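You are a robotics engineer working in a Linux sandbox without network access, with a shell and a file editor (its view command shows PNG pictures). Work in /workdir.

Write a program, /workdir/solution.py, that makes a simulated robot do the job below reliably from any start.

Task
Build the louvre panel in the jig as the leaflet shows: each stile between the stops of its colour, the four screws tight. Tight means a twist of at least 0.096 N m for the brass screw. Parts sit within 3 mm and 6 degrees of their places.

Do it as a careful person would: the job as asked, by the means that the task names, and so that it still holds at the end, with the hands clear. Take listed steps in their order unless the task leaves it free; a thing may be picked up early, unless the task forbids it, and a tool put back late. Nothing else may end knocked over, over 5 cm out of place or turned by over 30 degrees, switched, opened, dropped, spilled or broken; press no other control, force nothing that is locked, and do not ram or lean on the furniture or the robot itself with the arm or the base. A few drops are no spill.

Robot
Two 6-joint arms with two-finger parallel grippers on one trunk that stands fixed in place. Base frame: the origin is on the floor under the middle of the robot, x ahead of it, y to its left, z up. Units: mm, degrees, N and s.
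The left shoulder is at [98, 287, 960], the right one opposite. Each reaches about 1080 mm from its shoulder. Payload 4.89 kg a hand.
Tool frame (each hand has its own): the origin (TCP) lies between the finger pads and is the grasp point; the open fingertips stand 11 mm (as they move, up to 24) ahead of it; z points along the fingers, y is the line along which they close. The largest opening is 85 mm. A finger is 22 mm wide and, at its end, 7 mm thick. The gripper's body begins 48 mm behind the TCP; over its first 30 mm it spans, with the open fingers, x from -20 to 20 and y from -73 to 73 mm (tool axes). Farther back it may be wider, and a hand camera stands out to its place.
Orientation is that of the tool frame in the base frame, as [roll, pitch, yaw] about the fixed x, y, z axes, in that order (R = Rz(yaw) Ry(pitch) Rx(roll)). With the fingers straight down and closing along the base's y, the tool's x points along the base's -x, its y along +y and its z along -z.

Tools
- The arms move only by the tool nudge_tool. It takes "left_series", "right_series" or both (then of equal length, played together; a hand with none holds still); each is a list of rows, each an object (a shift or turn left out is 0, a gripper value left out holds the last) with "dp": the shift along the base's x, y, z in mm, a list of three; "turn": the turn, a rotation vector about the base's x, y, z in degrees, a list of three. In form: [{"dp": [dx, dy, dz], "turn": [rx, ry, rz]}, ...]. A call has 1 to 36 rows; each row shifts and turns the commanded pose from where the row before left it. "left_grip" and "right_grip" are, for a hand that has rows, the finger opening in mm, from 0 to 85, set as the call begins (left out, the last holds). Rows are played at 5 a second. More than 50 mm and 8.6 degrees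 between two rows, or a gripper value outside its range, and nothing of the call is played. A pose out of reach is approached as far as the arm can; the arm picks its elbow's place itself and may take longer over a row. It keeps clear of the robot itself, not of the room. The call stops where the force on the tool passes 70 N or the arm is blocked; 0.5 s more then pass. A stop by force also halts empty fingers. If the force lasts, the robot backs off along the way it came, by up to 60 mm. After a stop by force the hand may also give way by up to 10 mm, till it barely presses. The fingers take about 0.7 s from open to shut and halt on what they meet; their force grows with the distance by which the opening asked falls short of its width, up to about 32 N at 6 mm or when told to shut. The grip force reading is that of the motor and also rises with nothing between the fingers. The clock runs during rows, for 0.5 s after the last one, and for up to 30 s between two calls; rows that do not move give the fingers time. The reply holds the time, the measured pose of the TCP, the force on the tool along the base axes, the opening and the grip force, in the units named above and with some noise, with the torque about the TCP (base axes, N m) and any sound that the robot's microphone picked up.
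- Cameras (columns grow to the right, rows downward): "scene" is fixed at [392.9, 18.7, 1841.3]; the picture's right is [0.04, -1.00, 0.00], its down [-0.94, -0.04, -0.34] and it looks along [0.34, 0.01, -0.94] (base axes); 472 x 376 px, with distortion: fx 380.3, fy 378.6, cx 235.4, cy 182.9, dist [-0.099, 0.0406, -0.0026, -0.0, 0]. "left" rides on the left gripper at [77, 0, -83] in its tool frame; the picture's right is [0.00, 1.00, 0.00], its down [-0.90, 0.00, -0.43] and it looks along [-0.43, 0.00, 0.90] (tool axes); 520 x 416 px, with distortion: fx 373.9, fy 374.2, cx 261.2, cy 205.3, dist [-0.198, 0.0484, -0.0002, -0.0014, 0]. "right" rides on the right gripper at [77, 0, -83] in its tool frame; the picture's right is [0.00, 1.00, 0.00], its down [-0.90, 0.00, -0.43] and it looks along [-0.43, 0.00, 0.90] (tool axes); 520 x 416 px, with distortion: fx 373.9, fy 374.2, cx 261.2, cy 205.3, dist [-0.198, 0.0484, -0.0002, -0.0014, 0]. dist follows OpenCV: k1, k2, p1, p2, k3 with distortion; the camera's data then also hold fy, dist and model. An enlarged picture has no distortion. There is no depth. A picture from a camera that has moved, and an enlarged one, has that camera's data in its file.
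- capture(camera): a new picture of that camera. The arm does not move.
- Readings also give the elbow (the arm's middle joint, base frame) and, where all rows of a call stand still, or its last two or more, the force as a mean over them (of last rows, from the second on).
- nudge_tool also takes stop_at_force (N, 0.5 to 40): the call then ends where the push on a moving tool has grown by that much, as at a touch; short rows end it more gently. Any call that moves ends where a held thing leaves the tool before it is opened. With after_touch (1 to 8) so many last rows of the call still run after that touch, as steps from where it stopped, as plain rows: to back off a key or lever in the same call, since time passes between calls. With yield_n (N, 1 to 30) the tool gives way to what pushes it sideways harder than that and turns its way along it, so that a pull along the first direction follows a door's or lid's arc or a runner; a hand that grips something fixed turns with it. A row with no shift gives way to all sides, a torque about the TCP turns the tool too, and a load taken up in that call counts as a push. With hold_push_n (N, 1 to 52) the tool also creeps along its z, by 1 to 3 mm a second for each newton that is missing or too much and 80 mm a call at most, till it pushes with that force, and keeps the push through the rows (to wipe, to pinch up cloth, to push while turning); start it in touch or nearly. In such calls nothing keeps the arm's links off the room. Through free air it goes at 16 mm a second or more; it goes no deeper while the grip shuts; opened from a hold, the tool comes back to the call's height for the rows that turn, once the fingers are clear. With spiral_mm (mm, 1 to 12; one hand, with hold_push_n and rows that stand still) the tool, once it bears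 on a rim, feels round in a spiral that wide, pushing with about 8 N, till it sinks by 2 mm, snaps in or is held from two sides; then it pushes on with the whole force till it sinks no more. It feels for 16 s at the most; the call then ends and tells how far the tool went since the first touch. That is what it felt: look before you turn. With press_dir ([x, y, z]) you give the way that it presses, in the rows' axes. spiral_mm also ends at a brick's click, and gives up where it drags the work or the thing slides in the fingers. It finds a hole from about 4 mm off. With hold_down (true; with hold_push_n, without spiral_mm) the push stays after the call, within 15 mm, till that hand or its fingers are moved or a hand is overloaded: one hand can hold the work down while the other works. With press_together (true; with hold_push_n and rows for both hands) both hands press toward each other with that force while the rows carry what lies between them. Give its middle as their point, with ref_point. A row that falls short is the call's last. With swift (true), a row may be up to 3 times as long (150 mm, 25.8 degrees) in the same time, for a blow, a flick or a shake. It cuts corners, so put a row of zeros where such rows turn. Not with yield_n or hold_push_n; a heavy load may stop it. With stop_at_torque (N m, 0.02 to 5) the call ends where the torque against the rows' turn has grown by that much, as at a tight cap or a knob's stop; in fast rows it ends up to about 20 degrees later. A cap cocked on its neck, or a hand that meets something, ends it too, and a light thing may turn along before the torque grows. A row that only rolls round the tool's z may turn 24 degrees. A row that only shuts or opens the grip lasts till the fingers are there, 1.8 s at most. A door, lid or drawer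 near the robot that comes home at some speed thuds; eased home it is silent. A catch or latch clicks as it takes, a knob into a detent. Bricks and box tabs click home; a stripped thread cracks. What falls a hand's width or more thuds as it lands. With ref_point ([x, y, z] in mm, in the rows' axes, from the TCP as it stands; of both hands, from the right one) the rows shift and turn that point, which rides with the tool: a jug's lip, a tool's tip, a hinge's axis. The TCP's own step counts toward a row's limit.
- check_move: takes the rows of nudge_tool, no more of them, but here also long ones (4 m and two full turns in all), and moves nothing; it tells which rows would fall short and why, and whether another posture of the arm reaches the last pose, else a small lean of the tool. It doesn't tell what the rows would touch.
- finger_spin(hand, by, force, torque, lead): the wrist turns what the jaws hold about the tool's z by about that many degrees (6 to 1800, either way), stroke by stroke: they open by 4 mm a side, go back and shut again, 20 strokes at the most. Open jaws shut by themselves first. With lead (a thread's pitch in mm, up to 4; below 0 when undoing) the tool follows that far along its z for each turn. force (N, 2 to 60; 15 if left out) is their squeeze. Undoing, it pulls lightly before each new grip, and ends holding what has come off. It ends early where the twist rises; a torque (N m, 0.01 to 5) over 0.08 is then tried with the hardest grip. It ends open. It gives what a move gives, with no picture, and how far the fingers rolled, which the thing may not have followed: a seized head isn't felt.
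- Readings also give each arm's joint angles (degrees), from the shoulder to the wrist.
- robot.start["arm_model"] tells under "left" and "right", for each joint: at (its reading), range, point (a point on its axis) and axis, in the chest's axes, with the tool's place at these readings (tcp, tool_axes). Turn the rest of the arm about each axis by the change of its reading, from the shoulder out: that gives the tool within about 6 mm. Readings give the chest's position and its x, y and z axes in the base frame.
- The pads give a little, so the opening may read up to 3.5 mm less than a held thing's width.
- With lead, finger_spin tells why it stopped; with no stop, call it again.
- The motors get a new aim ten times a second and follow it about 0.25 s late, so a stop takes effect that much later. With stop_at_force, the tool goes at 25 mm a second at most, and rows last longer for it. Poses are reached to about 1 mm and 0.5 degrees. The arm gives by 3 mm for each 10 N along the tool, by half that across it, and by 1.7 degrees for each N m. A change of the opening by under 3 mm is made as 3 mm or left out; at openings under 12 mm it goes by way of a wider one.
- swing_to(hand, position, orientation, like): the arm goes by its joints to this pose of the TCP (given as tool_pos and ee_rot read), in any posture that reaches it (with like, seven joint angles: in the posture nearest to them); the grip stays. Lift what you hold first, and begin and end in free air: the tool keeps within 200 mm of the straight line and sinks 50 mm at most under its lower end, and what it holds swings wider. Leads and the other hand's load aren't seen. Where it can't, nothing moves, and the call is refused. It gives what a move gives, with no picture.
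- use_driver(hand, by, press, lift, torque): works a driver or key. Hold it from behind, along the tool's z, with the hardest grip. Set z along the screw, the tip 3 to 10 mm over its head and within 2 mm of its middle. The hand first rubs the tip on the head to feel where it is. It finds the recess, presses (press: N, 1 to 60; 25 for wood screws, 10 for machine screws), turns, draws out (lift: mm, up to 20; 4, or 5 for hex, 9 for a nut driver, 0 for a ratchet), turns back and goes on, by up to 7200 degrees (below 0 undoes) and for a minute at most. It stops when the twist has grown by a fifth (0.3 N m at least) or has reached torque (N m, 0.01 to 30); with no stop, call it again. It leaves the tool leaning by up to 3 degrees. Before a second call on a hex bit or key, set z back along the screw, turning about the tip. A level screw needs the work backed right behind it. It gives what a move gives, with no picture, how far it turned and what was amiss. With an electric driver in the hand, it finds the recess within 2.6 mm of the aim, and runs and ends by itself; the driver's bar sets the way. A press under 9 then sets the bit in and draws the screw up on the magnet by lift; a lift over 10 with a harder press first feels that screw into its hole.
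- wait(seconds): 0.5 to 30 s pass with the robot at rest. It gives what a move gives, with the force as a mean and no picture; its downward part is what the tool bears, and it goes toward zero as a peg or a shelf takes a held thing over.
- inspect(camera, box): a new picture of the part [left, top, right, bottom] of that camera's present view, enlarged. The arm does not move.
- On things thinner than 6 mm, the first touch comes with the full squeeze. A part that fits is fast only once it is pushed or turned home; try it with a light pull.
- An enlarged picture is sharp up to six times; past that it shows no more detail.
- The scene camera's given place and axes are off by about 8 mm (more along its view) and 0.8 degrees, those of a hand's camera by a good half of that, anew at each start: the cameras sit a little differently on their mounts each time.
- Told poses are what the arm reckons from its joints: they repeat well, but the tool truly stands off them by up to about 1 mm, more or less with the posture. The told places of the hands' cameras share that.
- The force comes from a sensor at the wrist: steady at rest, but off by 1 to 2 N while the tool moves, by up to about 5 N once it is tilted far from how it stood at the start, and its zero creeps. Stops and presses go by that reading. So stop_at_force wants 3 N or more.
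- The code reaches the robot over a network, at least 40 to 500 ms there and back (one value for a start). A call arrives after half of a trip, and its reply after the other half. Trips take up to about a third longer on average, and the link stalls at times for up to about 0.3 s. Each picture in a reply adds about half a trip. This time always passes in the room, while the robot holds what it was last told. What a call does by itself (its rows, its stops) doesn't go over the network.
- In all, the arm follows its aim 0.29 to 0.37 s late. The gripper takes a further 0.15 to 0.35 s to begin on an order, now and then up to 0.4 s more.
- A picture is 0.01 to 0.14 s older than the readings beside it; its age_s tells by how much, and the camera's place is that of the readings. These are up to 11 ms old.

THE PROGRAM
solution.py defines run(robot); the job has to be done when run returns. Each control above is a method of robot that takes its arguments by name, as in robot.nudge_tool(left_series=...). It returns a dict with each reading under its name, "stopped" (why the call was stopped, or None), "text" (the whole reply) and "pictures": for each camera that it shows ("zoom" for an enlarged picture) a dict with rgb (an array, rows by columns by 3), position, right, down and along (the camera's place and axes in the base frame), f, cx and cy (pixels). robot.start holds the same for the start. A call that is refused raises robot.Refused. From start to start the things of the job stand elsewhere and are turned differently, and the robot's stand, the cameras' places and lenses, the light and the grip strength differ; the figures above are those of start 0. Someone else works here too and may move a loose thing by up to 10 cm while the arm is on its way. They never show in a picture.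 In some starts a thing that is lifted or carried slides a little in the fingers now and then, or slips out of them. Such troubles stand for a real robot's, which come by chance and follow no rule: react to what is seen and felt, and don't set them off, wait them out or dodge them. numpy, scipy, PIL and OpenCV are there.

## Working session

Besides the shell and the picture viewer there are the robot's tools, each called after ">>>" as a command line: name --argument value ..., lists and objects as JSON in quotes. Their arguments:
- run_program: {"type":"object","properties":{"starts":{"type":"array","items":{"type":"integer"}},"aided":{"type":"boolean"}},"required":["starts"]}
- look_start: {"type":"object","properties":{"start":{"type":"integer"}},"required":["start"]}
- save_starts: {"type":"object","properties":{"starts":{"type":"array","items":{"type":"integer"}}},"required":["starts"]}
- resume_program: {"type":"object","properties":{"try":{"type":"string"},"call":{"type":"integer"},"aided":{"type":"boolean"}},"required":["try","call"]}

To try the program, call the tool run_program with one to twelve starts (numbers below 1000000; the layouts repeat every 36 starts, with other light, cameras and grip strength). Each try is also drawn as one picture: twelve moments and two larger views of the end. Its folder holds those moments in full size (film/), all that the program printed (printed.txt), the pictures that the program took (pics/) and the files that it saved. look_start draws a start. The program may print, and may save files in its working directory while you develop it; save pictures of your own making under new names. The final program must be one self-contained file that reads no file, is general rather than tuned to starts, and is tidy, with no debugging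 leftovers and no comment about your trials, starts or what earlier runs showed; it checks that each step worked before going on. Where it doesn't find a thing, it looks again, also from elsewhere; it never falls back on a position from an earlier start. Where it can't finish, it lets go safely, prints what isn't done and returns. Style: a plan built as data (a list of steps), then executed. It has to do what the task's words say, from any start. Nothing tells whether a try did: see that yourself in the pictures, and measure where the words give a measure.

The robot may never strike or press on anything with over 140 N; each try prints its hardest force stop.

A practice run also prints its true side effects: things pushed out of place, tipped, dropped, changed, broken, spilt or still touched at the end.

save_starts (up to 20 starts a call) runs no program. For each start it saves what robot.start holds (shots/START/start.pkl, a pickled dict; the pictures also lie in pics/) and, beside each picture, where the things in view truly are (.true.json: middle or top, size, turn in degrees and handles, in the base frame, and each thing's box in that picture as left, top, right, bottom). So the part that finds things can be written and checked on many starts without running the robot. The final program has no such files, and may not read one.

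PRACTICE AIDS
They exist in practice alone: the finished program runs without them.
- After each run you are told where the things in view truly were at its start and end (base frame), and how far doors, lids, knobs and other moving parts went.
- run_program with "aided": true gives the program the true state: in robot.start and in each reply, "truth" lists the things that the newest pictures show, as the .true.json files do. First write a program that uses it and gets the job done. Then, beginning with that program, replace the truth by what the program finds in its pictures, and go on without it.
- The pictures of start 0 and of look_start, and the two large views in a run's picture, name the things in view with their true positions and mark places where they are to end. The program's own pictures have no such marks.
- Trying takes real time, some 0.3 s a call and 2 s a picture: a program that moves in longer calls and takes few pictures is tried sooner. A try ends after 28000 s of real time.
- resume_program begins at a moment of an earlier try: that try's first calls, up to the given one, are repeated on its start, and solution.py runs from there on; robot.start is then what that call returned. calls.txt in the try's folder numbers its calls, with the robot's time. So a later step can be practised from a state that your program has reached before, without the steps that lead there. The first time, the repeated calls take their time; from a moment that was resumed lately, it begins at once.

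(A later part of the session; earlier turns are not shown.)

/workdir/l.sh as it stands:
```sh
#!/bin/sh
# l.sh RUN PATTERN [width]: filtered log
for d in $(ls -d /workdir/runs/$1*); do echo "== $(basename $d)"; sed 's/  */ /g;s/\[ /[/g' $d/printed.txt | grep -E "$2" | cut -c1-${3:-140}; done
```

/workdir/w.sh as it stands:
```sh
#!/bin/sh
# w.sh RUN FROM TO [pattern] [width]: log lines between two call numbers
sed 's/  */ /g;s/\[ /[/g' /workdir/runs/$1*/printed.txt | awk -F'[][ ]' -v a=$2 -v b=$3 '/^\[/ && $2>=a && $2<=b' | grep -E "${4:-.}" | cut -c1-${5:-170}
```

```bash
cd /workdir && ./l.sh 070 'TROUBLE|FAILED|ALL DONE|Trace|LEANT|HUNT' 150
```

```text
== 070_start1055
[150 280] TROUBLE fit the left rail the fingers did not close on the rail 1 None None
[876 1677] ALL DONE
== 070_start1056
[108 203] TROUBLE lay the blue stile the blue stile does not show where it was None None
[860 1631] ALL DONE
== 070_start1057
[195 374] TROUBLE lay the blue stile the blue stile does not come to lie where it can be taken None None
[335 644] TROUBLE lay the blue stile the blue stile does not come to lie where it can be taken None None
[475 924] TROUBLE lay the blue stile the blue stile does not come to lie where it can be taken None None
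[496 960] HUNT blue stile [755.99 -19.44 770. ] <[756.4 -19.5 769.3] r[-0.3 -0. 90.1]> 0.83 0.79
[533 1035] HUNT blue stile [816.81 0.74 770. ] <[816.9 0.7 770. ] r[0. -0.2 90.2]> 0.87 0.78
[569 1107] HUNT blue stile [756.5 -20.06 770. ] <[757.2 -19.7 769.1] r[-0.7 -0.1 89.8]> 0.82 0.78
[605 1180] HUNT blue stile [817.47 0.16 770. ] <[817.7 0.4 770.6] r[-0.2 0.1 90.4]> 0.88 0.81
[643 1254] HUNT blue stile [756.43 -20.26 770. ] <[757.1 -20.3 769.5] r[-0.4 -0. 89.9]> 0.82 0.78
[662 1296] TROUBLE lay the blue stile the blue stile does not come to lie where it can be taken None None
[683 1331] HUNT blue stile [816.04 0.52 770. ] <[816.4 0.5 770.2] r[-0.2 0.1 89.9]> 0.87 0.80
[721 1407] HUNT blue stile [756.66 -20.21 770. ] <[756.7 -20. 770.6] r[179.4 0.3 89.9]> 0.96 0.78
[769 1511] HUNT blue stile [756.54 -19.03 770. ] <[756.6 -20.6 767.1] r[89.6 -1. 90.5]> 0.93 0.80
[817 1618] HUNT blue stile [755.91 -20.15 770. ] <[756.3 -19.9 769.6] r[-0.5 0.1 89.9]> 0.83 0.79
[855 1692] HUNT blue stile [816.72 1.2 770. ] <[817.1 1.3 770.8] r[-0.4 0.1 90.4]> 0.87 0.82
[875 1736] TROUBLE lay the blue stile the blue stile does not come to lie where it can be taken None None
[896 1771] HUNT blue stile [756.89 -20.32 770. ] <[757.3 -20.3 769.4] r[-0.3 0. 90. ]> 0.83 0.79
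[931 1842] HUNT blue stile [817.51 0.68 770. ] <[817.5 0.9 770.6] r[179.4 0.2 90.3]> 0.95 0.77
[981 1950] HUNT blue stile [755.28 -26.98 770. ] <[755.5 -28.1 766.7] r[89.6 -1.1 90. ]> 0.93 0.84
[1030 2056] HUNT blue stile [755.73 -20.48 770. ] <[755.9 -20.6 769.6] r[-0.6 0. 90.1]> 0.82 0.77
[1066 2129] HUNT blue stile [816.34 0.55 770. ] <[816.4 0.4 770.4] r[-0.2 -0. 90.2]> 0.89 0.81
[1085 2172] TROUBLE lay the blue stile the blue stile does not come to lie where it can be taken None None
[1106 2205] HUNT blue stile [756.73 -19.93 770. ] <[756.9 -19.7 769.3] r[-0.5 -0. 90.2]> 0.83 0.78
[1144 2279] HUNT blue stile [818.12 0.58 770. ] <[818.1 0.6 770.6] r[-0.3 0.1 90.2]> 0.89 0.80
[1181 2352] HUNT blue stile [757. -19.64 770. ] <[757.2 -19.6 769.8] r[-0.5 0.1 89.7]> 0.83 0.80
[1219 2425] HUNT blue stile [817.25 0.4 770. ] <[817.2 0.4 770.5] r[-0.3 0. 89.9]> 0.89 0.83
[1257 2498] HUNT blue stile [757.3 -19.84 770. ] <[757.2 -19.8 769.7] r[-0.4 0.1 90.3]> 0.83 0.79
[1276 2540] TROUBLE lay the blue stile the blue stile does not come to lie where it can be taken None None
[1297 2575] HUNT blue stile [817.02 0.07 770. ] <[817.3 -0.1 770.3] r[-0.2 0.1 90. ]> 0.88 0.84
[1333 2648] HUNT blue stile [756.37 -20.04 770. ] <[756.3 -20.2 770.6] r[179.5 0.2 90.1]> 0.95 0.77
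[1379 2749] HUNT blue stile [756.59 -19.26 770. ] <[756.8 -20.6 767.3] r[89.6 -1.1 90.5]> 0.93 0.79
[1426 2854] HUNT blue stile [754.99 -18.96 770. ] <[755.2 -19. 770.4] r[-0.5 0.1 89.8]> 0.84 0.82
[1462 2928] HUNT blue stile [817.27 1.72 770. ] <[817.6 1.8 770. ] r[0. -0.1 89.9]> 0.86 0.80
[1481 2970] TROUBLE lay the blue stile the blue stile does not come to lie where it can be taken None None
[1502 3004] HUNT blue stile [755.63 -20.6 770. ] <[756.4 -20.4 769.5] r[-0.7 0. 90.4]> 0.84 0.81
[1537 3076] HUNT blue stile [816.71 0.84 770. ] <[817. 0.9 770.4] r[-0.2 0. 90. ]> 0.90 0.85
[1573 3149] HUNT blue stile [756.78 -19.67 770. ] <[757. -19.7 769.8] r[-0.4 0.1 90. ]> 0.82 0.78
[1608 3220] HUNT blue stile [816.87 0.43 770. ] <[817.1 0.4 770.2] r[-0.2 -0.2 90.1]> 0.88 0.84
[1646 3295] HUNT blue stile [755.74 -19.77 770. ] <[756.3 -19.8 770.3] r[179.4 0.3 90.1]> 0.95 0.78
[1677 3369] TROUBLE lay the blue stile the blue stile does not come to lie where it can be taken None None
[1698 3404] HUNT blue stile [756.64 -20.69 770. ] <[756.4 -22.1 766.9] r[89.6 -1.1 90.4]> 0.92 0.79
[1746 3510] HUNT blue stile [755.73 -19.95 770. ] <[755.9 -19.8 770.4] r[179.4 0.3 89.6]> 0.96 0.81
[1795 3616] HUNT blue stile [756.45 -19.29 770. ] <[756. -20.5 767. ] r[89.7 -1. 90.3]> 0.94 0.82
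[1842 3722] HUNT blue stile [756.28 -19.96 770. ] <[756.7 -19.6 769.9] r[-0.7 0.2 90.1]> 0.82 0.79
[1880 3797] HUNT blue stile [817.42 0.59 770. ] <[817.6 0.5 769.9] r[0.2 -0. 90.3]> 0.87 0.79
[1898 3840] TROUBLE lay the blue stile the blue stile does not come to lie where it can be taken None None
[1919 3874] HUNT blue stile [757.47 -19.76 770. ] <[757.6 -19.7 769.7] r[-0.3 -0. 90.2]> 0.82 0.77
[1955 3948] HUNT blue stile [816.78 -0.49 770. ] <[816.9 -0.4 770.4] r[-0.2 0.2 90.2]> 0.88 0.85
[1990 4021] HUNT blue stile [756.91 -20.2 770. ] <[757.2 -20.3 769.2] r[-0.4 -0.1 90.3]> 0.83 0.79
[2028 4096] HUNT blue stile [816.6 0.46 770. ] <[816.6 0.8 770.9] r[-0.4 0.1 90.2]> 0.88 0.81
[2064 4169] HUNT blue stile [756.75 -20.08 770. ] <[756.9 -20. 770.3] r[179.5 0.3 90.1]> 0.95 0.74
[2099 4246] TROUBLE lay the blue stile the blue stile does not come to lie where it can be taken None None
[2120 4281] HUNT blue stile [755.77 -18.85 770. ] <[756. -19.8 767. ] r[89.6 -1.1 89.9]> 0.94 0.84
[2169 4388] HUNT blue stile [756.65 -19.14 770. ] <[756.7 -19.1 769.9] r[-0.3 0.2 90.1]> 0.83 0.81
[2205 4460] HUNT blue stile [817.98 1.04 770. ] <[818. 1.1 770.1] r[-0.1 -0.1 90.2]> 0.87 0.81
[2240 4531] HUNT blue stile [756.89 -19.53 770. ] <[756.8 -19.6 770.3] r[179.5 0.3 90.2]> 0.96 0.82
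[2288 4634] HUNT blue stile [756.17 -19.75 770. ] <[756.1 -20.9 767. ] r[89.6 -1.1 90.4]> 0.93 0.79
[2321 4711] TROUBLE lay the blue stile the blue stile does not come to lie where it can be taken None None
[2321 4711] FAILED 4 lay the blue stile
== 070_start1058
[823 1761] ALL DONE
== 070_start1059
[842 1572] ALL DONE
== 070_start1060
[863 1659] ALL DONE
== 070_start1061
[77 128] TROUBLE lay the red stile the red stile does not show where it was None None
[920 1671] ALL DONE
== 070_start1062
[833 1594] ALL DONE
== 070_start1063
[876 1774] ALL DONE
== 070_start1064
[876 1821] ALL DONE
== 070_start1065
[81 138] TROUBLE lay the red stile the fingers did not close on the red stile None None
[142 240] TROUBLE lay the blue stile the blue stile has slipped out of the right hand None None
[163 270] HUNT blue stile [838.67 -364.43 770. ] <[839.2 -364.3 758.5] r[0.1 -0.2 174.7]> 0.90 0.86
[177 296] TROUBLE lay the blue stile the blue stile has slipped out of the right hand None None
[198 327] HUNT blue stile [839.12 -364.46 770. ] <[839.3 -364.7 758.9] r[0.1 -0.2 174.5]> 0.90 0.87
[1007 1769] ALL DONE
== 070_start1066
[900 1832] ALL DONE
```

```bash
cd /workdir && cat src/55*
```

```text
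# ---------------------------------------------------------------- picking up and setting down

HEAVIEST = 1e-5  # the most that a part weighs, in N for each cubic mm of the box round it


def grasp_pose(width, low, offset, tilt, flip):
    """The tool's pose in a part's frame: across its y, leaning along it, the pads' lowest corner at height low."""
    lean = np.radians(tilt)
    anchor = shift(offset, 0, low + 8 * np.cos(lean) + 11 * abs(np.sin(lean)))
    return anchor @ turn(z=flip) @ turn(y=-tilt) @ FINGERS_DOWN @ shift(z=8 - fingertip(width))


def bar_grasps(shape, T, depths, offsets, tilts, lean=0):
    """(cost, width, grasp) options across a bar that lies at this pose; the first depths and offsets are liked best."""
    R = upright(T)
    _, width, height = np.abs(shape.size @ R[:3, :3]).round()
    depths = [height - 0.9, height - 3] if height < 12 else depths
    return [(abs(tilt - lean) / 8 + abs(abs(offset) - abs(offsets[0])) / 12 + 2.5 * rank, width,
             R @ turn(z=flip) @ grasp_pose(width, height / 2 - depth, offset, tilt, 0))
            for rank, depth in enumerate(depths) for flip in (0, 180) for tilt in tilts for offset in offsets]


def choose_grasp(hand, name, options, seats, rise=60.0, T=None, limit=NO_WAY):
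    """Of (cost, width, grasp) options, the best one where the part is, or at T, and at some seat: (width, opening, grasp)."""
    best, T = (limit, None), hand.world.poses[name] if T is None else T
    small = kind_of(name).shape is SCREW
    skip, floor = (name,), lying_flat(T)[2, 3] - 2 if small else 0.0
    for width in sorted({option[1] for option in options}):
        costs, _, grasps = (np.array(part) for part in zip(*[option for option in options if option[1] == width]))
        if len(seats):
            costs = costs + np.min([hand.price(seat @ grasps, width + 4, skip, rise, floor) for seat in seats], 0)
        hovers = np.array([shift(*rise * way_out(tool)) @ tool for tool in T @ grasps])
        costs = costs + hand.world.qualms(T @ grasps)
        costs = costs + NO_WAY * (hand.room(hovers, width + 5, None, (name, "other hand"), floor) < -0.5)
        if small:  # nothing else may come between the closing fingers
            costs = costs + NO_WAY * (hand.room(T @ grasps, 4.0, None, (name, "other hand"), floor) < -0.5)
        for spare, extra in ((10, 0.0), (5, 1.5)):
            total = costs + extra + hand.price(T @ grasps, width + spare, skip, rise, floor)
            if total.min() < best[0]:
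                best = total.min(), (width, width + spare, grasps[total.argmin()])
    note("grasp", name, best[0], *(best[1] or ()))  # dev
    return best[1]


def way_out(tool):
    """The steepest way up between the pads of a tool at this pose."""
    across = tool[:3, 1]
    return unit((0, 0, 1.001) - across * across[2])


def between_pads(measured, grasp):
    """A load's pose in the tool frame: as measured, but square and midway between the pads."""
    (x, _, z), (_, pitch, _) = difference(inverse(grasp), measured)
    return moved(inverse(grasp), (x, 0, z), (0, pitch, 0))


def take(hand, name, choice, slack, rise=60.0, touch=False):
    """Grips a thing as chosen, after a last look from above, and lifts it.

    With touch, the thing is small: the fingers feel for the bench first, and it may turn between them."""
    if choice is None:
        raise Trouble(f"there is no way to grip the {name}")
    world, (width, opening, grasp) = hand.world, choice
    up = way_out(world.poses[name] @ grasp)
    world.snags.append(world.poses[name] @ grasp)
    hand.travel(moved(world.poses[name] @ grasp, rise * up), opening)
    view, idle = hand.look(), hand.force[2]
    twist = hand.torque  # dev
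    keep("hover " + name, view, T=world.poses[name])  # dev
    if not world.refit(name, [view], slack):
        raise Trouble(f"the {name} does not show where it was")
    goal = world.poses[name] @ grasp
    hand.settle(moved(goal, np.round(rise * up)))
    if not hand.slide((4 * touch - rise) * up, 6.0) and touch:
        hand.slide((0, 0, -7), 3.0, 1.0)
    if distance(hand.pose, goal)[0] < 3.2:
        hand.grip(0)
    note("gripped", hand.gap, hand.force, np.r_[difference(goal, hand.pose)])  # dev
    if not (3.0 if touch else width - 3.5) < hand.gap < width + 3.5:
        hand.grip(max(opening, hand.gap + 5))
        hand.line(moved(hand.aim, rise * up), 15)
        raise Trouble(f"the fingers did not close on the {name}")
    hand.held, hand.load = name, (world.shapes[name], between_pads(inverse(hand.pose) @ world.poses[name], grasp))
    world.drop(name)
    world.lost.pop(name, None)
    world.snags.pop()
    if hand.line(above(hand.aim, 15), 5) or hand.line(above(hand.aim, rise - 15), 15):
        raise Trouble(f"the {name} did not come up")
    hand.rest()
    note("weight", name, idle - hand.force[2], np.linalg.norm(twist - hand.torque))  # dev
    if idle - hand.force[2] > 1.6 + HEAVIEST * np.prod(hand.load[0].size):
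        hand.slide((0, 0, -rise), 6.0, 2.0)
        world.snags.append(goal)
        leave(hand, rise)
        raise Trouble(f"something else came up with the {name}")


def fit_slid(hand, view, slack):
    """The fit of a hand's load. If need be, it is sought further down between the pads."""
    (shape, held), tool = hand.load, view.tool
    best = Fit(shape, tool @ held, [view], slack)
    if best.share < 0.5 or (best.support < 0.7 and shape is not SCREW):
        pinch, enough = tool @ shift(z=fingertip(hand.gap) - 5), best.share + best.support + 0.25
        for sag, swing in itertools.product(np.arange(5) * slack[2], (0, -8, 8, -16, 16)):
            T = moved(pinch, -sag * way_out(tool), swing * tool[:3, 1]) @ inverse(pinch) @ tool @ held
            fit = Fit(shape, T, [view], slack)
            if fit.share + fit.support > enough:
                best, enough = fit, fit.share + fit.support + 0.05
    return best


def check_load(hand, view, slack):
    """Brings the load's pose in the fingers up to date from a view of the hand's own camera."""
    shape, fit = hand.load[0], fit_slid(hand, view, slack)
    keep("load " + hand.held, view, T=fit.pose)  # dev
    note("load", hand.gap, fit.share, fit.support, np.r_[difference(view.tool @ hand.load[1], fit.pose)])  # dev
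    if fit.share < 0.5:
        raise Trouble(f"the {hand.held} has shifted in the fingers")
    hand.load = shape, inverse(view.tool) @ fit.pose
    view.blinds[1] = shape, fit.pose


def best_seat(hand, seats, rise=60.0):
    """The number of the seat that the hand reaches best with its load."""
    prices = hand.price(np.array(seats) @ inverse(hand.load[1]), hand.gap + 4, rise=rise)
    if prices.min() >= NO_WAY:
        raise Trouble(f"the {hand.held} cannot be brought to its place as it is held")
    return prices.argmin()


def lower(hand, goal, mouth):
    """Lowers the load to the goal's height, most gently between the two heights of mouth. Tells how far short it stays.

    A part that is caught at one end turns in the fingers at a light push, so a twist ends the descent too."""
    stages = (mouth[0], 6.0, 3.0), (mouth[1], 3.5, 0.5), (5, 6.0, 3.0), (-4, 6.0, 1.0)
    idle, before, short = hand.torque, np.inf, hand.pose[2, 3] - goal[2, 3]
    while 1.0 < short < before - 1.2 and np.linalg.norm(hand.torque - idle) < 0.25:
        height, force, step = next(stage for stage in stages if short > stage[0] + 2)
        hand.slide((0, 0, height - short), force, step)
        before, short = short, hand.pose[2, 3] - goal[2, 3]
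        note("down", hand.force, hand.torque - idle, np.r_[difference(goal, hand.pose)])  # dev
    return short


def leave(hand, rise=60.0):
    """Lets go of the load where it stands, and draws the fingers off it."""
    shape, held = hand.load
    hand.world.put(hand.held, shape, hand.pose @ held)
    hand.release(hand.gap + 6)
    hand.line(moved(hand.aim, rise * way_out(hand.aim)), 15)


def set_down(hand, rests):
    """Sets the load down gently at the first of these poses that it can be brought to."""
    hand.travel_to_any(shift(z=60) @ np.array(rests[:6]) @ inverse(hand.load[1]))
    if not hand.slide((0, 0, -52), 4.0):
        hand.slide((0, 0, -14), 3.0, 1.0)
    note("set down", hand.held, hand.force, hand.pose @ hand.load[1])  # dev
    leave(hand)


def pass_on(giver, width, grasp):
    """The other hand takes the giver's load with this grasp, and the giver draws back."""
    taker, (shape, held) = giver.other, giver.load
    T = giver.pose @ held
    goal = T @ grasp
    taker.travel(goal @ shift(z=-36), width + 15)
    taker.settle(goal @ shift(z=-36))
    if not taker.slide(goal[:3, 3] - taker.pose[:3, 3], 4.0):
        taker.settle(goal)
        taker.grip(0)
    note("taken over", taker.gap, taker.force, taker.torque, np.r_[difference(goal, taker.pose)])  # dev
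    if abs(taker.gap - width) > 3:
        taker.grip(width + 15)
        taker.line(taker.aim @ shift(z=-36))
        raise Trouble(f"the {taker.side} hand did not get the {giver.held}")
    taker.held, taker.load = giver.held, (shape, between_pads(inverse(taker.pose) @ T, grasp))
    giver.release(round(giver.gap) + 15)
    giver.line(giver.aim @ shift(z=-60), 20)


# ---------------------------------------------------------------- stiles, rails and beads

GRIP_SLACK = (1.5, 3, 1, 0.3, 0.3, 1)
LOAD_SLACK = (6, 0.4, 5, 0.4, 6, 0.4)
SEARCH = [(0, 0), (-1, 0), (1, 0), (0, 1), (0, -1), (0, 0), (-2, 0), (2, 0)]  # the shifts tried where a part does not go in
WIDE_SEARCH = [*SEARCH, (1, 1), (-1, -1), (1, -1), (-1, 1), (0, 2), (0, -2)]


def woodwork_grasps(shape, T, depths=(25, 18, 12), reach=3):
    offsets = np.array(sorted(range(-reach, reach + 1), key=abs)) * 0.08 * shape.size[0]
    return bar_grasps(shape, T, depths, offsets, range(-40, 41, 8))


def rests_for(shop, shape, T):
    """Poses on free spots for a bar, with the face up that is uppermost at this pose."""
    R = upright(T)
    length, width, height = np.abs(shape.size @ R[:3, :3])
    rests = [spot @ flat(0, 0, height / 2, yaw) @ inverse(R) for spot in shop.free_spots(length, width) for yaw in (0, 180)]
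    if not rests:
        raise Trouble("there is no room to lay the part down")
    return np.array(rests)


def push_along(hand, name):
    """With the shut fingertips, pushes a bar that lies close beside something along its length, so that an end comes free."""
    world, options = hand.world, []
    shape, T = world.shapes[name], world.poses[name]
    skin = apply(T, shape.skin)
    bottom = skin[:, 2].min()
    for way in (T[:3, 0] * (1, 1, 0), T[:3, 0] * (-1, -1, 0)):
        room = gaps_to((skin + 55 * way)[None], np.zeros(len(skin)), world.things(skip=(name,)), bottom + 2)[0]
        cost = 3 * max(-room, 0) + NO_WAY * (apply(inverse(hand.jig), T[:3, 3] + 55 * way)[0] < -130)
        behind = flat(*(T[:3, 3] - (shape.size[0] / 2 + 25) * way)[:2], bottom + 3, yaw_of(T))
        ways = [*itertools.product((0, -5, 5, -10, 10), range(-30, 31, 10), range(0, 360, 90))]
        starts = np.array([behind @ shift(0, aside, abs(lean) / 5) @ turn(y=lean) @ turn(z=spin) for aside, lean, spin in ways])
        starts = starts @ FINGERS_DOWN @ shift(z=-fingertip(0))
        costs = np.max([hand.price(shift(*far * way) @ starts, 0.0, (name,)) for far in (0, 25, 50, 70)], 0)
        costs += cost + np.abs(ways) @ (0.4, 0.125, 0)
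        options.append((costs.min(), starts[costs.argmin()], way))
    cost, start, way = min(options, key=lambda option: option[0])
    note("PUSH", cost, start, way)  # dev
    if cost < NO_WAY:
        hand.travel(above(start, 60), 0.0)
        if not hand.slide((0, 0, -60), 4.0):
            hand.slide(70 * way, 8.0)
        hand.line(moved(hand.aim, (0, 0, 60) - 10 * way), 15)
        world.lost[name] = shift(*45 * way) @ T


def lay_aside(shop, hand, name, seats=()):
    """Lays a part on a free spot, if possible on one from where it can be brought to one of the seats."""
    shape = kind_of(name).shape
    T = FINGERS_DOWN @ hand.load[1] if hand.held else shop.world.poses[name]
    rests = rests_for(shop, shape, T)
    if not hand.held:
        choice = choose_grasp(hand, name, woodwork_grasps(shape, T, (18, 12), 5), ())
        if choice is None:
            push_along(hand, name)
        take(hand, name, choice, GRIP_SLACK)
    prices = hand.price(rests @ inverse(hand.load[1]), hand.gap + 6) + np.linspace(0, 3, len(rests))
    rests = rests[np.argsort(prices)[:np.sum(prices < NO_WAY)]]
    if len(seats):
        options = woodwork_grasps(shape, np.eye(4), (18,))
        tried = rests[::max(1, len(rests) // 60)][:40]
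        rests = [*itertools.islice((T for T in tried if choose_grasp(hand, name, options, seats, T=T)), 3), *rests]
    set_down(hand, rests)


def turn_over(shop, name):
    """Gives a bar that lies on its side or its back a quarter turn: the left hand takes it by its other faces and lays it down.

    One that cannot be gripped near its middle is only moved into the open."""
    left, right, world, shape = shop.left, shop.right, shop.world, kind_of(name).shape
    R = upright(world.poses[name])
    options = bar_grasps(shape, world.poses[name], (18, 12), (-25, 25, -35, 35, -15, 15), range(-40, 41, 8))
    choice = choose_grasp(right, name, options, ())
    if choice is None:
        return lay_aside(shop, right, name)
    take(right, name, choice, GRIP_SLACK)
    pinch, width = apply(inverse(right.load[1]), (0, 0, 15))[0], abs(shape.size @ R[:3, 2])
    options = [(right.jig @ flat(-20, 0, 90, yaw) @ inverse(R @ turn(x=roll / 2)),
                R @ turn(x=roll) @ grasp_pose(width, 0, pinch - np.copysign(60, pinch), 0, flip))
               for roll in (-90, 90) if (R @ turn(x=roll))[2, 2] > -0.5 for yaw in range(0, 360, 15) for flip in (0, 180)]
    places, grasps = (np.array(part) for part in zip(*options))
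    costs = right.price(places @ inverse(right.load[1]), 70.0) + left.price(places @ grasps, 70.0) + (places @ grasps)[:, 0, 0]
    note("TURN", costs.min(), places[costs.argmin()], grasps[costs.argmin()])  # dev
    right.travel(places[costs.argmin()] @ inverse(right.load[1]))
    check_load(right, right.look(), LOAD_SLACK)
    pass_on(right, width, grasps[costs.argmin()])
    shop.park(right)
    lay_aside(shop, left, name)
    world.lost[name] = world.poses[name]
    shop.park(left)


def pick_woodwork(shop, name, seats):
    hand = shop.right
    for _ in range(5):
        T = shop.locate(hand, name, shop.survey_woodwork)
        if upright(T)[2, 2] < 0.5:
            turn_over(shop, name)
            continue
        choice = choose_grasp(hand, name, woodwork_grasps(kind_of(name).shape, T), seats)
        if choice is not None:
            return take(hand, name, choice, GRIP_SLACK)
        lay_aside(shop, hand, name, seats)
    raise Trouble(f"the {name} does not come to lie where it can be taken")


def clear_jig(shop):
    """Looks for the woodwork, and moves what lies on the jig to the bench."""
    hand, world = shop.right, shop.world
    if hand.held:
        lay_aside(shop, hand, hand.held)
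    overview = shop.survey_woodwork()
    for name in WOODWORK:
        if name not in world.poses:
            shop.hunt(hand, name, overview)
    for name in WOODWORK:
        if np.all(np.abs(apply(inverse(hand.jig) @ world.poses[name], world.shapes[name].skin)[:, :2]) < (118, 150), 1).any():
            shop.locate(hand, name, shop.survey_woodwork)
            lay_aside(shop, hand, name)
    shop.jig_cleared = True


def between_stiles(shop, y, z):
    """The pose midway between the stiles as they lie, at y along the panel and z over the plate."""
    near, far = (apply(shop.world.poses[name], (x, 5, 0))[:2] for name, x in (("red stile", -y), ("blue stile", y)))
    return flat(*(near + far) / 2, PLATE + z, np.degrees(np.arctan2(*(far - near)[::-1])))


def stile_seats(shop, side):
    return [shop.right.jig @ flat(90 * side, 0, 18, 90 * side)]


def rail_seats(shop, side):
    return [between_stiles(shop, 120 * side, 18) @ turn(z=flip) for flip in (0, 180)]


def bead_seats(shop, side):
    return [shop.world.poses["blue stile" if side > 0 else "red stile"] @ shift(z=22)]


def view_panel(shop, y=0.0, stiles=True):
    """Looks down on the panel at y and, unless told not to, brings the stiles' poses up to date."""
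    view = shop.right.look_at(shop.spot(0, y, 30), 300)
    keep("panel", view)  # dev
    for name in sorted(shop.seated & {"red stile", "blue stile"}) if stiles else ():
        shop.world.refit(name, [view], (2, 1, 2, 0.2, 0.2, 0.5))
    return view


def panel_offset(shop, view):
    """How far off its known place the panel shows from here. What the hand holds shows just as far off."""
    world, offsets = shop.world, [(np.inf, np.zeros(3))]
    for name in ("red stile", "blue stile"):
        fit = Fit(world.shapes[name], world.poses[name], [view], (2, 1.5, 2, 0.3, 0.3, 0.2), world.things(skip=(name,)))
        note("offset", name, fit.share, fit.spread, difference(world.poses[name], fit.pose)[0])  # dev
        if fit.share > 0.6:
            offsets.append((fit.spread[0], difference(world.poses[name], fit.pose)[0]))
    return shift(*min(offsets, key=lambda offset: offset[0])[1])


def snug_down(hand, goal, out, mouth):
    """Lowers a stile or a bead a little inboard, then brings it against the jig's outer stops. Tells how far short it stays."""
    hand.settle(above(moved(goal, -2 * out), hand.pose[2, 3] - goal[2, 3]))
    short = lower(hand, goal, mouth)
    if short > 4.5:
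        return short
    hand.line(above(hand.aim, 2), 2)
    hand.slide(5 * out, 3.0, 0.5)
    note("against", hand.force, np.r_[difference(goal, hand.pose)])  # dev
    return lower(hand, goal, mouth)


def miss_of(T, seat, reach):
    """How far a part's two ends, so far from its middle, are off their places."""
    ends = [(-reach, 0, 0), (reach, 0, 0)]
    return apply(T, ends) - apply(seat, ends)


def fit_woodwork(shop, name, seats_of, side):
    hand, world = shop.right, shop.world
    for holder in (hand, shop.left):
        if holder.held:
            shop.park(holder.other)
            lay_aside(shop, holder, name, seats_of(shop, side) if holder is hand else ())
    shop.park(shop.left)
    pick_woodwork(shop, name, seats_of(shop, side))
    way = best_seat(hand, seats_of(shop, side))
    seat = seats_of(shop, side)[way]
    along, out = seat[:3, 0], -seat[:3, 1]
    for dx, dy in SEARCH:
        hand.travel(above(seat @ inverse(hand.load[1]), 62))
        view = hand.look()
        check_load(hand, view, LOAD_SLACK)
        best_seat(hand, [seat])
        if seats_of is rail_seats:
            goal = panel_offset(shop, view) @ seat @ shift(dx, dy) @ inverse(hand.load[1])
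            hand.settle(above(goal, 62))
            short = lower(hand, goal, (39, 28))
        else:
            goal = seat @ shift(1.5 * dx - shop.misses.get(name, 0.0), dy) @ inverse(hand.load[1])
            short = snug_down(hand, goal, out, (46, 38) if seats_of is stile_seats else (11, 4))
        if short < 2.2:
            break
        hand.line(above(hand.aim, 62 - short), 10)
    else:
        raise Trouble(f"the {name} does not go down into its place")
    leave(hand)
    view = view_panel(shop, stiles=seats_of is not bead_seats)
    if not world.refit(name, [view], (4, 3, 2, 0.5, 1, 1.5)):
        raise Trouble(f"the {name} is not to be seen in its place")
    miss = miss_of(world.poses[name], seats_of(shop, side)[way], HOLE_X)
    note("MISS", name, miss.ravel())  # dev
    allowed = 1.5 + 0.15 * shop.tries if seats_of is bead_seats else 2.3
    if abs(miss.mean(0) @ along) > allowed or np.abs(miss).max() > 2.5:
        shop.misses[name] = shop.misses.get(name, 0.0) + np.clip(0.7 * miss.mean(0) @ along, -1, 1)
        raise Trouble(f"the {name} is not quite in its place")
    shop.seated.add(name)
```

```bash
cd /workdir && ./w.sh 070_start1057 1 340 'grasp|TROUB|HUNT|TURN|set down|PUSH|found|survey|locate|load|calibr|MISS|STEP' 170 | head -90
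```

```text
[21 34] calibrated right <[-2.1 1.8 -2. ] r[0.2 -0.1 -0.6]> <[777.3 0.2 752. ] r[0. 0. 0.]> 0.88
[39 68] calibrated left <[-2.3 0.7 -6.9] r[-0.2 0.2 0.1]> <[778.7 0.1 752. ] r[0. 0. 0.]> 0.86
[57 98] found driver <[797. 474.7 966.2] r[-0.4 0.2 155.3]>
[57 98] found slat 1 <[718.6 271.2 766.6] r[1. -0. 175.7]>
[57 98] found slat 2 <[720.7 304.1 766.9] r[-1.9 -0. 175.8]>
[57 98] found slat 3 <[716.5 237.5 766.4] r[6. 0. 175.7]>
[57 98] found slat 4 <[723.2 335.4 767. ] r[0.1 -0. 175.7]>
[57 98] found slat 5 <[725.2 367.5 767.1] r[-0.3 0.1 175.7]>
[57 98] found slat 6 <[714.1 207.4 766.2] r[-0. 0. 175.8]>
[57 98] found comb <[719.9 287.7 740. ] r[0. -0. 85.7]>
[57 98] found screw block <[900.5 295.5 740. ] r[-0. -0. 100.4]>
[68 118] found red stile <[818.2 -214.1 758.1] r[0.1 0. -6.8]>
[68 118] found blue stile <[782.8 -276.3 758.1] r[0.1 -0. -179.9]>
[68 118] found rail 1 <[779.7 -626.8 757.3] r[-0.1 -0. 49.2]>
[68 118] found rail 2 <[813.3 -476.2 758. ] r[0. -0. 166.8]>
[68 118] found bead 1 <[782.7 -403.4 754.2] r[-0. 0.1 0. ]>
[68 118] found bead 2 <[840. -343.7 751.8] r[0.1 3. 174.4]>
[72 130] grasp red stile 0.00 30.00 40.00 <[-0. 0. 16.7] r[180. 0. 180.]>
[85 155] load 29.90 1.00 1.00 [-0.13 -0.22 0.58 0.01 -0.04 0.26]
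[99 183] MISS red stile [0.14 0.66 0. 0.56 0.67 0. ]
[103 190] grasp blue stile 100.00
[103 190] grasp blue stile 0.00 30.00 40.00 <[0. -0. 23.7] r[180. 0. -0.]>
[115 211] grasp blue stile 100.00
[115 211] grasp blue stile 100.00
[115 211] grasp blue stile 100.00
[115 211] grasp blue stile 100.00
[115 211] grasp blue stile 100.00
[115 211] grasp blue stile 100.00
[115 211] grasp blue stile 100.00
[115 211] grasp blue stile 100.00
[115 211] grasp blue stile 100.00
[115 211] grasp blue stile 100.00
[115 211] grasp blue stile 100.00
[115 211] grasp blue stile 100.00
[115 211] grasp blue stile 100.00
[115 211] grasp blue stile 100.00
[115 211] grasp blue stile 100.00
[115 211] grasp blue stile 100.00
[118 224] set down blue stile [-0.9 -0.5 0. ] <[756.9 -19.3 769.9] r[0. -0.1 90.3]>
[123 233] grasp blue stile 100.00
[123 233] grasp blue stile 0.00 30.00 40.00 <[-0. 0. 23.7] r[180. 0. 180.]>
[134 253] grasp blue stile 100.00
[134 253] grasp blue stile 100.00
[134 253] grasp blue stile 100.00
[134 253] grasp blue stile 100.00
[137 261] set down blue stile [-0.9 0.5 1. ] <[817.1 -0.2 770.2] r[-0.2 0. 89.7]>
[142 270] grasp blue stile 100.00
[142 270] grasp blue stile 0.00 30.00 40.00 <[-0. 0. 23.7] r[180. 0. 180.]>
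[153 290] grasp blue stile 100.00
[153 290] grasp blue stile 100.00
[153 290] grasp blue stile 100.00
[153 290] grasp blue stile 100.00
[156 299] set down blue stile [-1. -0.2 -0.6] <[756.7 -19.4 770.1] r[0.1 -0. 90. ]>
[161 307] grasp blue stile 100.00
[161 307] grasp blue stile 0.00 30.00 40.00 <[-0. 0. 23.7] r[180. 0. 180.]>
[171 326] grasp blue stile 100.00
[171 326] grasp blue stile 100.00
[171 326] grasp blue stile 100.00
[171 326] grasp blue stile 100.00
[174 335] set down blue stile [-0.4 0.2 -0.3] <[817.8 -0.1 770. ] r[-0. -0.1 90.1]>
[179 343] grasp blue stile 100.00
[179 343] grasp blue stile 0.00 30.00 40.00 <[-0. 0. 23.7] r[180. 0. 180.]>
[189 362] grasp blue stile 100.00
[189 362] grasp blue stile 100.00
[189 362] grasp blue stile 100.00
[189 362] grasp blue stile 100.00
[192 371] set down blue stile [0. 0.2 -0.1] <[756.1 -19.7 769.6] r[0.2 -0. 90.2]>
[195 374] TROUBLE lay the blue stile the blue stile does not come to lie where it can be taken None None
[207 391] found blue stile <[755.9 -19.9 770.3] r[0.1 -0. 90.3]>
[207 391] found rail 1 <[779.8 -627. 756.9] r[-0.2 -0. 49.2]>
[207 391] found rail 2 <[813.1 -476.4 757.8] r[0.1 -0. 166.9]>
[207 391] found bead 1 <[782.2 -403.2 754.7] r[0.1 0.1 0. ]>
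[207 391] found bead 2 <[839.9 -343.7 752.4] r[0.1 3.2 174.4]>
[210 399] grasp blue stile 100.00
[210 399] grasp blue stile 0.00 30.00 40.00 <[-0. 0. 23.7] r[180. 0. 180.]>
[221 419] grasp blue stile 100.00
[221 419] grasp blue stile 100.00
[221 419] grasp blue stile 100.00
[221 419] grasp blue stile 100.00
[224 427] set down blue stile [-0.5 0.7 0.4] <[818.1 0.7 770.3] r[-0.2 -0. 89.9]>
[235 443] found blue stile <[817.6 0.2 769.9] r[-0.2 -0. 90. ]>
[235 443] found rail 1 <[779.7 -627.3 756.7] r[-0.2 -0. 49.2]>
[235 443] found rail 2 <[813.3 -476.6 757.5] r[0.1 0. 166.9]>
[235 443] found bead 1 <[782.5 -403.3 754.6] r[0.1 0.1 0. ]>
[235 443] found bead 2 <[840. -343.8 752.4] r[0. 3.2 174.4]>
[238 454] grasp blue stile 100.00
[238 454] grasp blue stile 0.00 30.00 40.00 <[-0. 0. 23.7] r[180. 0. 180.]>
[247 472] grasp blue stile 100.00
[247 472] grasp blue stile 100.00
[247 472] grasp blue stile 100.00
```

```bash
cd /workdir && cat src/50*
```

```text
# ---------------------------------------------------------------- getting to know the bench

WOODWORK = ["red stile", "blue stile", "rail 1", "rail 2", "bead 1", "bead 2"]
SLATS = [f"slat {k}" for k in range(1, 7)]
RIGHT_SIDE = [(20, -20), (20, -290), (20, -540)]  # the spots that show the jig and the bench to its right
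GLANCES = [(0, 0), (70, 90), (-70, -90), (-70, 110), (90, -70)]  # where a search looks instead, try by try


class Shop:
    """The two hands and what they know of the bench."""

    def __init__(self, robot):
        self.robot, self.world = robot, World()
        self.left, self.right = Hand(robot, "left", self.world), Hand(robot, "right", self.world)
        self.left.other, self.right.other = self.right, self.left
        self.seated = set()  # the names of the parts that are in their places
        self.misses = {}  # how far a part was off its place the last time
        self.jig_cleared = False  # whether the jig's plate may serve to lay a part on for a while
        self.block_in_use = True  # whether screws are left in the screw block
        self.driver_yaw = 0.0  # how the driver is turned when it stands square in its block
        self.tries = 0  # how often the present step has failed

    def spot(self, x, y, z=0.0):
        """A point given in the jig's frame."""
        return apply(self.right.jig, (x, y, z))

    def park(self, hand):
        y = min(400 * SIDE[hand.side], 370 if self.right.jig is None else self.spot(0, 470)[1])  # clear of the wall
        hand.travel_to_any([shift(x, y, z) @ FINGERS_DOWN for x, z in ((520, 1080), (480, 1140))], None if hand.load else 85.0)

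    def set_up(self):
        """Finds the jig and calibrates both hand cameras on it."""
        world = self.world
        world.put("unknown", block((700, 1500), (-900, 900), (BENCH, BENCH + 260)), np.eye(4))
        self.park(self.left)
        for centre in ((800, 0), (800, -200), (800, 150), (700, 0)):
            share, jig, _ = find_jig(self.right.look_at((*centre, PLATE), 420), centre)
            if share > 0.6:
                break
        else:
            raise Trouble("the jig is not to be seen")
        self.right.jig = jig
        world.put("unknown", block((-250, 600), (-900, 900), (0, 55)), jig)
        world.put("jig", JIG, jig)
        world.put("wall", block((-900, 700), (670, 900), (-800, 1000)), jig)
        world.put("leaflet", block((150, 500), (-330, 330), (0, 260)), jig)
        world.put("tools", block((-150, 200), (430, 620), (0, 220)), jig)
        for hand in (self.right, self.left):
            self.calibrate(hand)
            self.park(hand)
        world.poses.update(dict.fromkeys(("jig", "wall", "leaflet", "tools"), self.right.jig))
        world.drop("unknown")
        views = [self.left.look_at(self.spot(120, 250), 400), self.right.look_at(self.spot(120, -130), 400)]
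        (score, foot), = Plan(views, 0, self.spot(250, 0), (200, 450)).scan(LEAFLET_FOOT, range(-40, 41, 2), 1)
        note("leaflet", score, foot)  # dev
        if score > 0.6:
            world.put("leaflet", block((-3, 150), (-216, 216), (0, 335)), foot @ turn(y=35))

    def calibrate(self, hand):
        jig, pictures, hand.tint = self.right.jig, [], np.ones(3)
        for x, y, yaw, far, gap in ((0, 0, 0, 350, 85), (-20, 110, -60, 260, 35), (-20, -110, -60, 260, 55),
                                    (-20, -110, 60, 260, 20), (-20, 110, 60, 260, 45)):
            pictures.append(hand.look_at(apply(jig, (x, y, 10)), far, yaw, grip=gap))
        _, jig, along = fit_jig(pictures[0], jig)
        for view in pictures:
            view.pose = view.told @ shift(z=along)
        hand.mount, hand.jig, quality = calibrate(pictures, jig)
        note("calibrated", hand.side, hand.mount, hand.jig, quality)  # dev
        if quality < 0.75:
            raise Trouble(f"the {hand.side} camera does not agree with the jig")
        hand.tint = tint_from(pictures[0], hand.jig)

    def overview(self, hand, spots, far=420):
        """Views of these spots of the bench; each new try looks from a little elsewhere."""
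        self.park(hand.other)
        dx, dy = GLANCES[self.tries % len(GLANCES)]
        return [hand.look_at(self.spot(x + dx, min(y + dy, 480)), far) for x, y in spots]

    def search(self, names, views, centre, half):
        """Finds anew those of the named things that are neither in their places nor in a hand."""
        world = self.world
        loose = [name for name in names if name not in {*self.seated, self.left.held, self.right.held}]
        last = {name: world.poses.pop(name, world.lost.get(name)) for name in loose if name in {*world.poses, *world.lost}}
        for kind, group in itertools.groupby(loose, kind_of):
            group, others = list(group), world.on_bench()
            found = kind.search(views, self.spot(*centre), half, others, len(group), [last[n] for n in group if n in last])
            moves = [[min(distance(last[name], T)[0], 150) if name in last else 150 + rank for T in found]
                     for rank, name in enumerate(group)]
            for row, column in zip(*linear_sum_assignment(moves)):
                world.put(group[row], kind.shape, found[column])
                note("found", group[row], found[column])  # dev
        world.lost.update({name: T for name, T in last.items() if name not in world.poses})

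    def survey_woodwork(self):
        views = self.overview(self.right, RIGHT_SIDE)
        self.search(WOODWORK, views, (40, -260), (300, 500))
        return views

    def survey_supplies(self):
        """Finds what stands to the left of the jig: the drivers in their block, the slats, the screw block."""
        world = self.world
        views = self.overview(self.left, [(0, 290), (90, 460)])
        if self.left.held != "driver":
            views.append(self.left.look_at(self.spot(60, 500, 200), 300, tilt=25))
            self.search(["driver"], views, (50, 480), (240, 200))
        if "driver" in world.poses:
            top = world.poses["driver"]
            guesses = [flat(*top[:2, 3], BENCH, yaw_of(top) + yaw) @ shift(-HOLDER) for yaw in (0, 180)]
            fit = max((Fit(TOOL_BLOCK, T, views, (5, 5, 0, 0, 0, 12), [(DRIVER, top)]) for T in guesses),
                      key=lambda fit: fit.share)
            note("tool block", fit.share, fit.pose)  # dev
            if fit.share > 0.55:
                world.drop("tools")
                world.put("tool block", TOOL_BLOCK, fit.pose)
                world.put("hand driver", block((-17, 17), (-17, 17), (70, 197)), fit.pose @ shift(-HOLDER))
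        self.search([*SLATS, "comb", "screw block"], views, (50, 390), (330, 240))
        if "comb" not in world.poses and all(name in world.poses and name not in self.seated for name in SLATS):
            middle = np.mean([world.poses[name][:2, 3] for name in SLATS], 0)
            world.put("comb", COMB, flat(*middle, BENCH, yaw_of(world.poses[SLATS[0]]) + 90))
        return views

    def hunt(self, hand, name, overview):
        """Finds a part that may have fallen and lie anyhow: where it was last, else where its colour shows."""
        world, shape = self.world, kind_of(name).shape
        hue, family = ("white", SLATS) if name in SLATS else ("brown", WOODWORK)
        last = [T for T in (world.poses.pop(name, None), world.lost.get(name)) if T is not None]
        alike = [(world.shapes[other], world.poses[other]) for other in [*family, "leaflet"] if other in world.poses]
        plan = Plan(overview, 20, self.spot(20, 200 * SIDE[hand.side]), (240, 460), 4.0, alike)
        patches = plan.scan(outline(hue, 130, 12, 16), range(0, 180, 10), 3, 100.0)
        searched, fits = [], []
        for T in [*last, *(T for score, T in patches if score > 0.2)]:
            centre = np.r_[T[:2, 3], BENCH + 30]
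            if all(np.linalg.norm(centre - spot) > 70 for spot in searched) and all(fit.share < 0.75 for fit in fits):
                searched.append(centre)
                with contextlib.suppress(NoWay):
                    views = [hand.look_at(centre, 340, heading(hand.side, centre) + yaw, 24) for yaw in (-50, 0, 50)]
                    fit = find_fallen(shape, hue, views, T, self.spot(-170, 0)[0], world.on_bench(), alike)
                    fits += [fit] if fit else []
                    [keep("hunt " + name, view, T=fit and fit.pose, centre=centre, world=dict(world.poses)) for view in views]  # dev
                    note("HUNT", name, centre, *((fit.pose, fit.share, fit.support) if fit else ()))  # dev
        if not fits:
            raise Trouble(f"the {name} is not to be seen")
        world.lost[name] = max(fits, key=lambda fit: fit.share).pose
        world.put(name, shape, world.lost[name])

    def locate(self, hand, name, survey):
        """The pose of a loose part, from a close look at it."""
        world, kind = self.world, kind_of(name)
        if self.tries or name not in world.poses:
            overview = survey()
            if name not in world.poses or name in world.lost or self.tries > 2:
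                self.hunt(hand, name, overview)
        T = world.poses[name]
        yaw = (yaw_of(T) + 90 * (1 + (name in WOODWORK))) % 180 - 90
        view = hand.look_at(T[:3, 3], 260, yaw, 15, (0, 180, -180, -30, 30, -60, 60, -90, 90))
        keep("pre " + name, view, T=T)  # dev
        if not world.refit(name, [view], kind.slack):
            raise Trouble(f"the {name} is not where it was")
        T = world.poses[name]
        if kind.shape in (BEAD, SLAT) and T[2, 2] < 0:
            T = T @ turn(x=180)
        world.poses[name] = bead_way_round(T, view) if kind.shape is BEAD else T
        return world.poses[name]

    def free_spots(self, length, width):
        """Poses where a bar of this size has room, the handiest first: on the jig's plate, else on the bench."""
        jig = self.right.jig
        patch = np.array([*itertools.product(np.linspace(-0.5, 0.5, 24) * (length + 16),
                                             np.linspace(-0.5, 0.5, 6) * (width + 26), [0])])

        def roomy(spots):
            room = gaps_to(spread_out(shift(z=9) @ spots, patch), np.zeros(len(patch)), self.world.on_bench())
            order = np.argsort(np.abs(spots[:, 0, 3] - jig[0, 3] + 10) / 40 - np.minimum(room, 9))
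            return spots[order][room[order] > 1]

        spots = roomy(np.array([jig @ flat(x, y, 0, 90) for x in (0, -20, 20, 40) for y in (0, -20)]))
        if self.jig_cleared and len(spots):
            return spots
        plan = Plan(self.overview(self.right, RIGHT_SIDE), 0, self.spot(20, -300), (320, 480), 3.0)
        spots = np.array([jig @ flat(x, y, BENCH - PLATE, yaw)
                          for x in range(-140, 201, 17) for y in range(-600, -190, 17) for yaw in range(0, 180, 15)])
        return roomy(spots[plan.at("green", spread_out(spots, patch)).mean(1) > 0.93])
```

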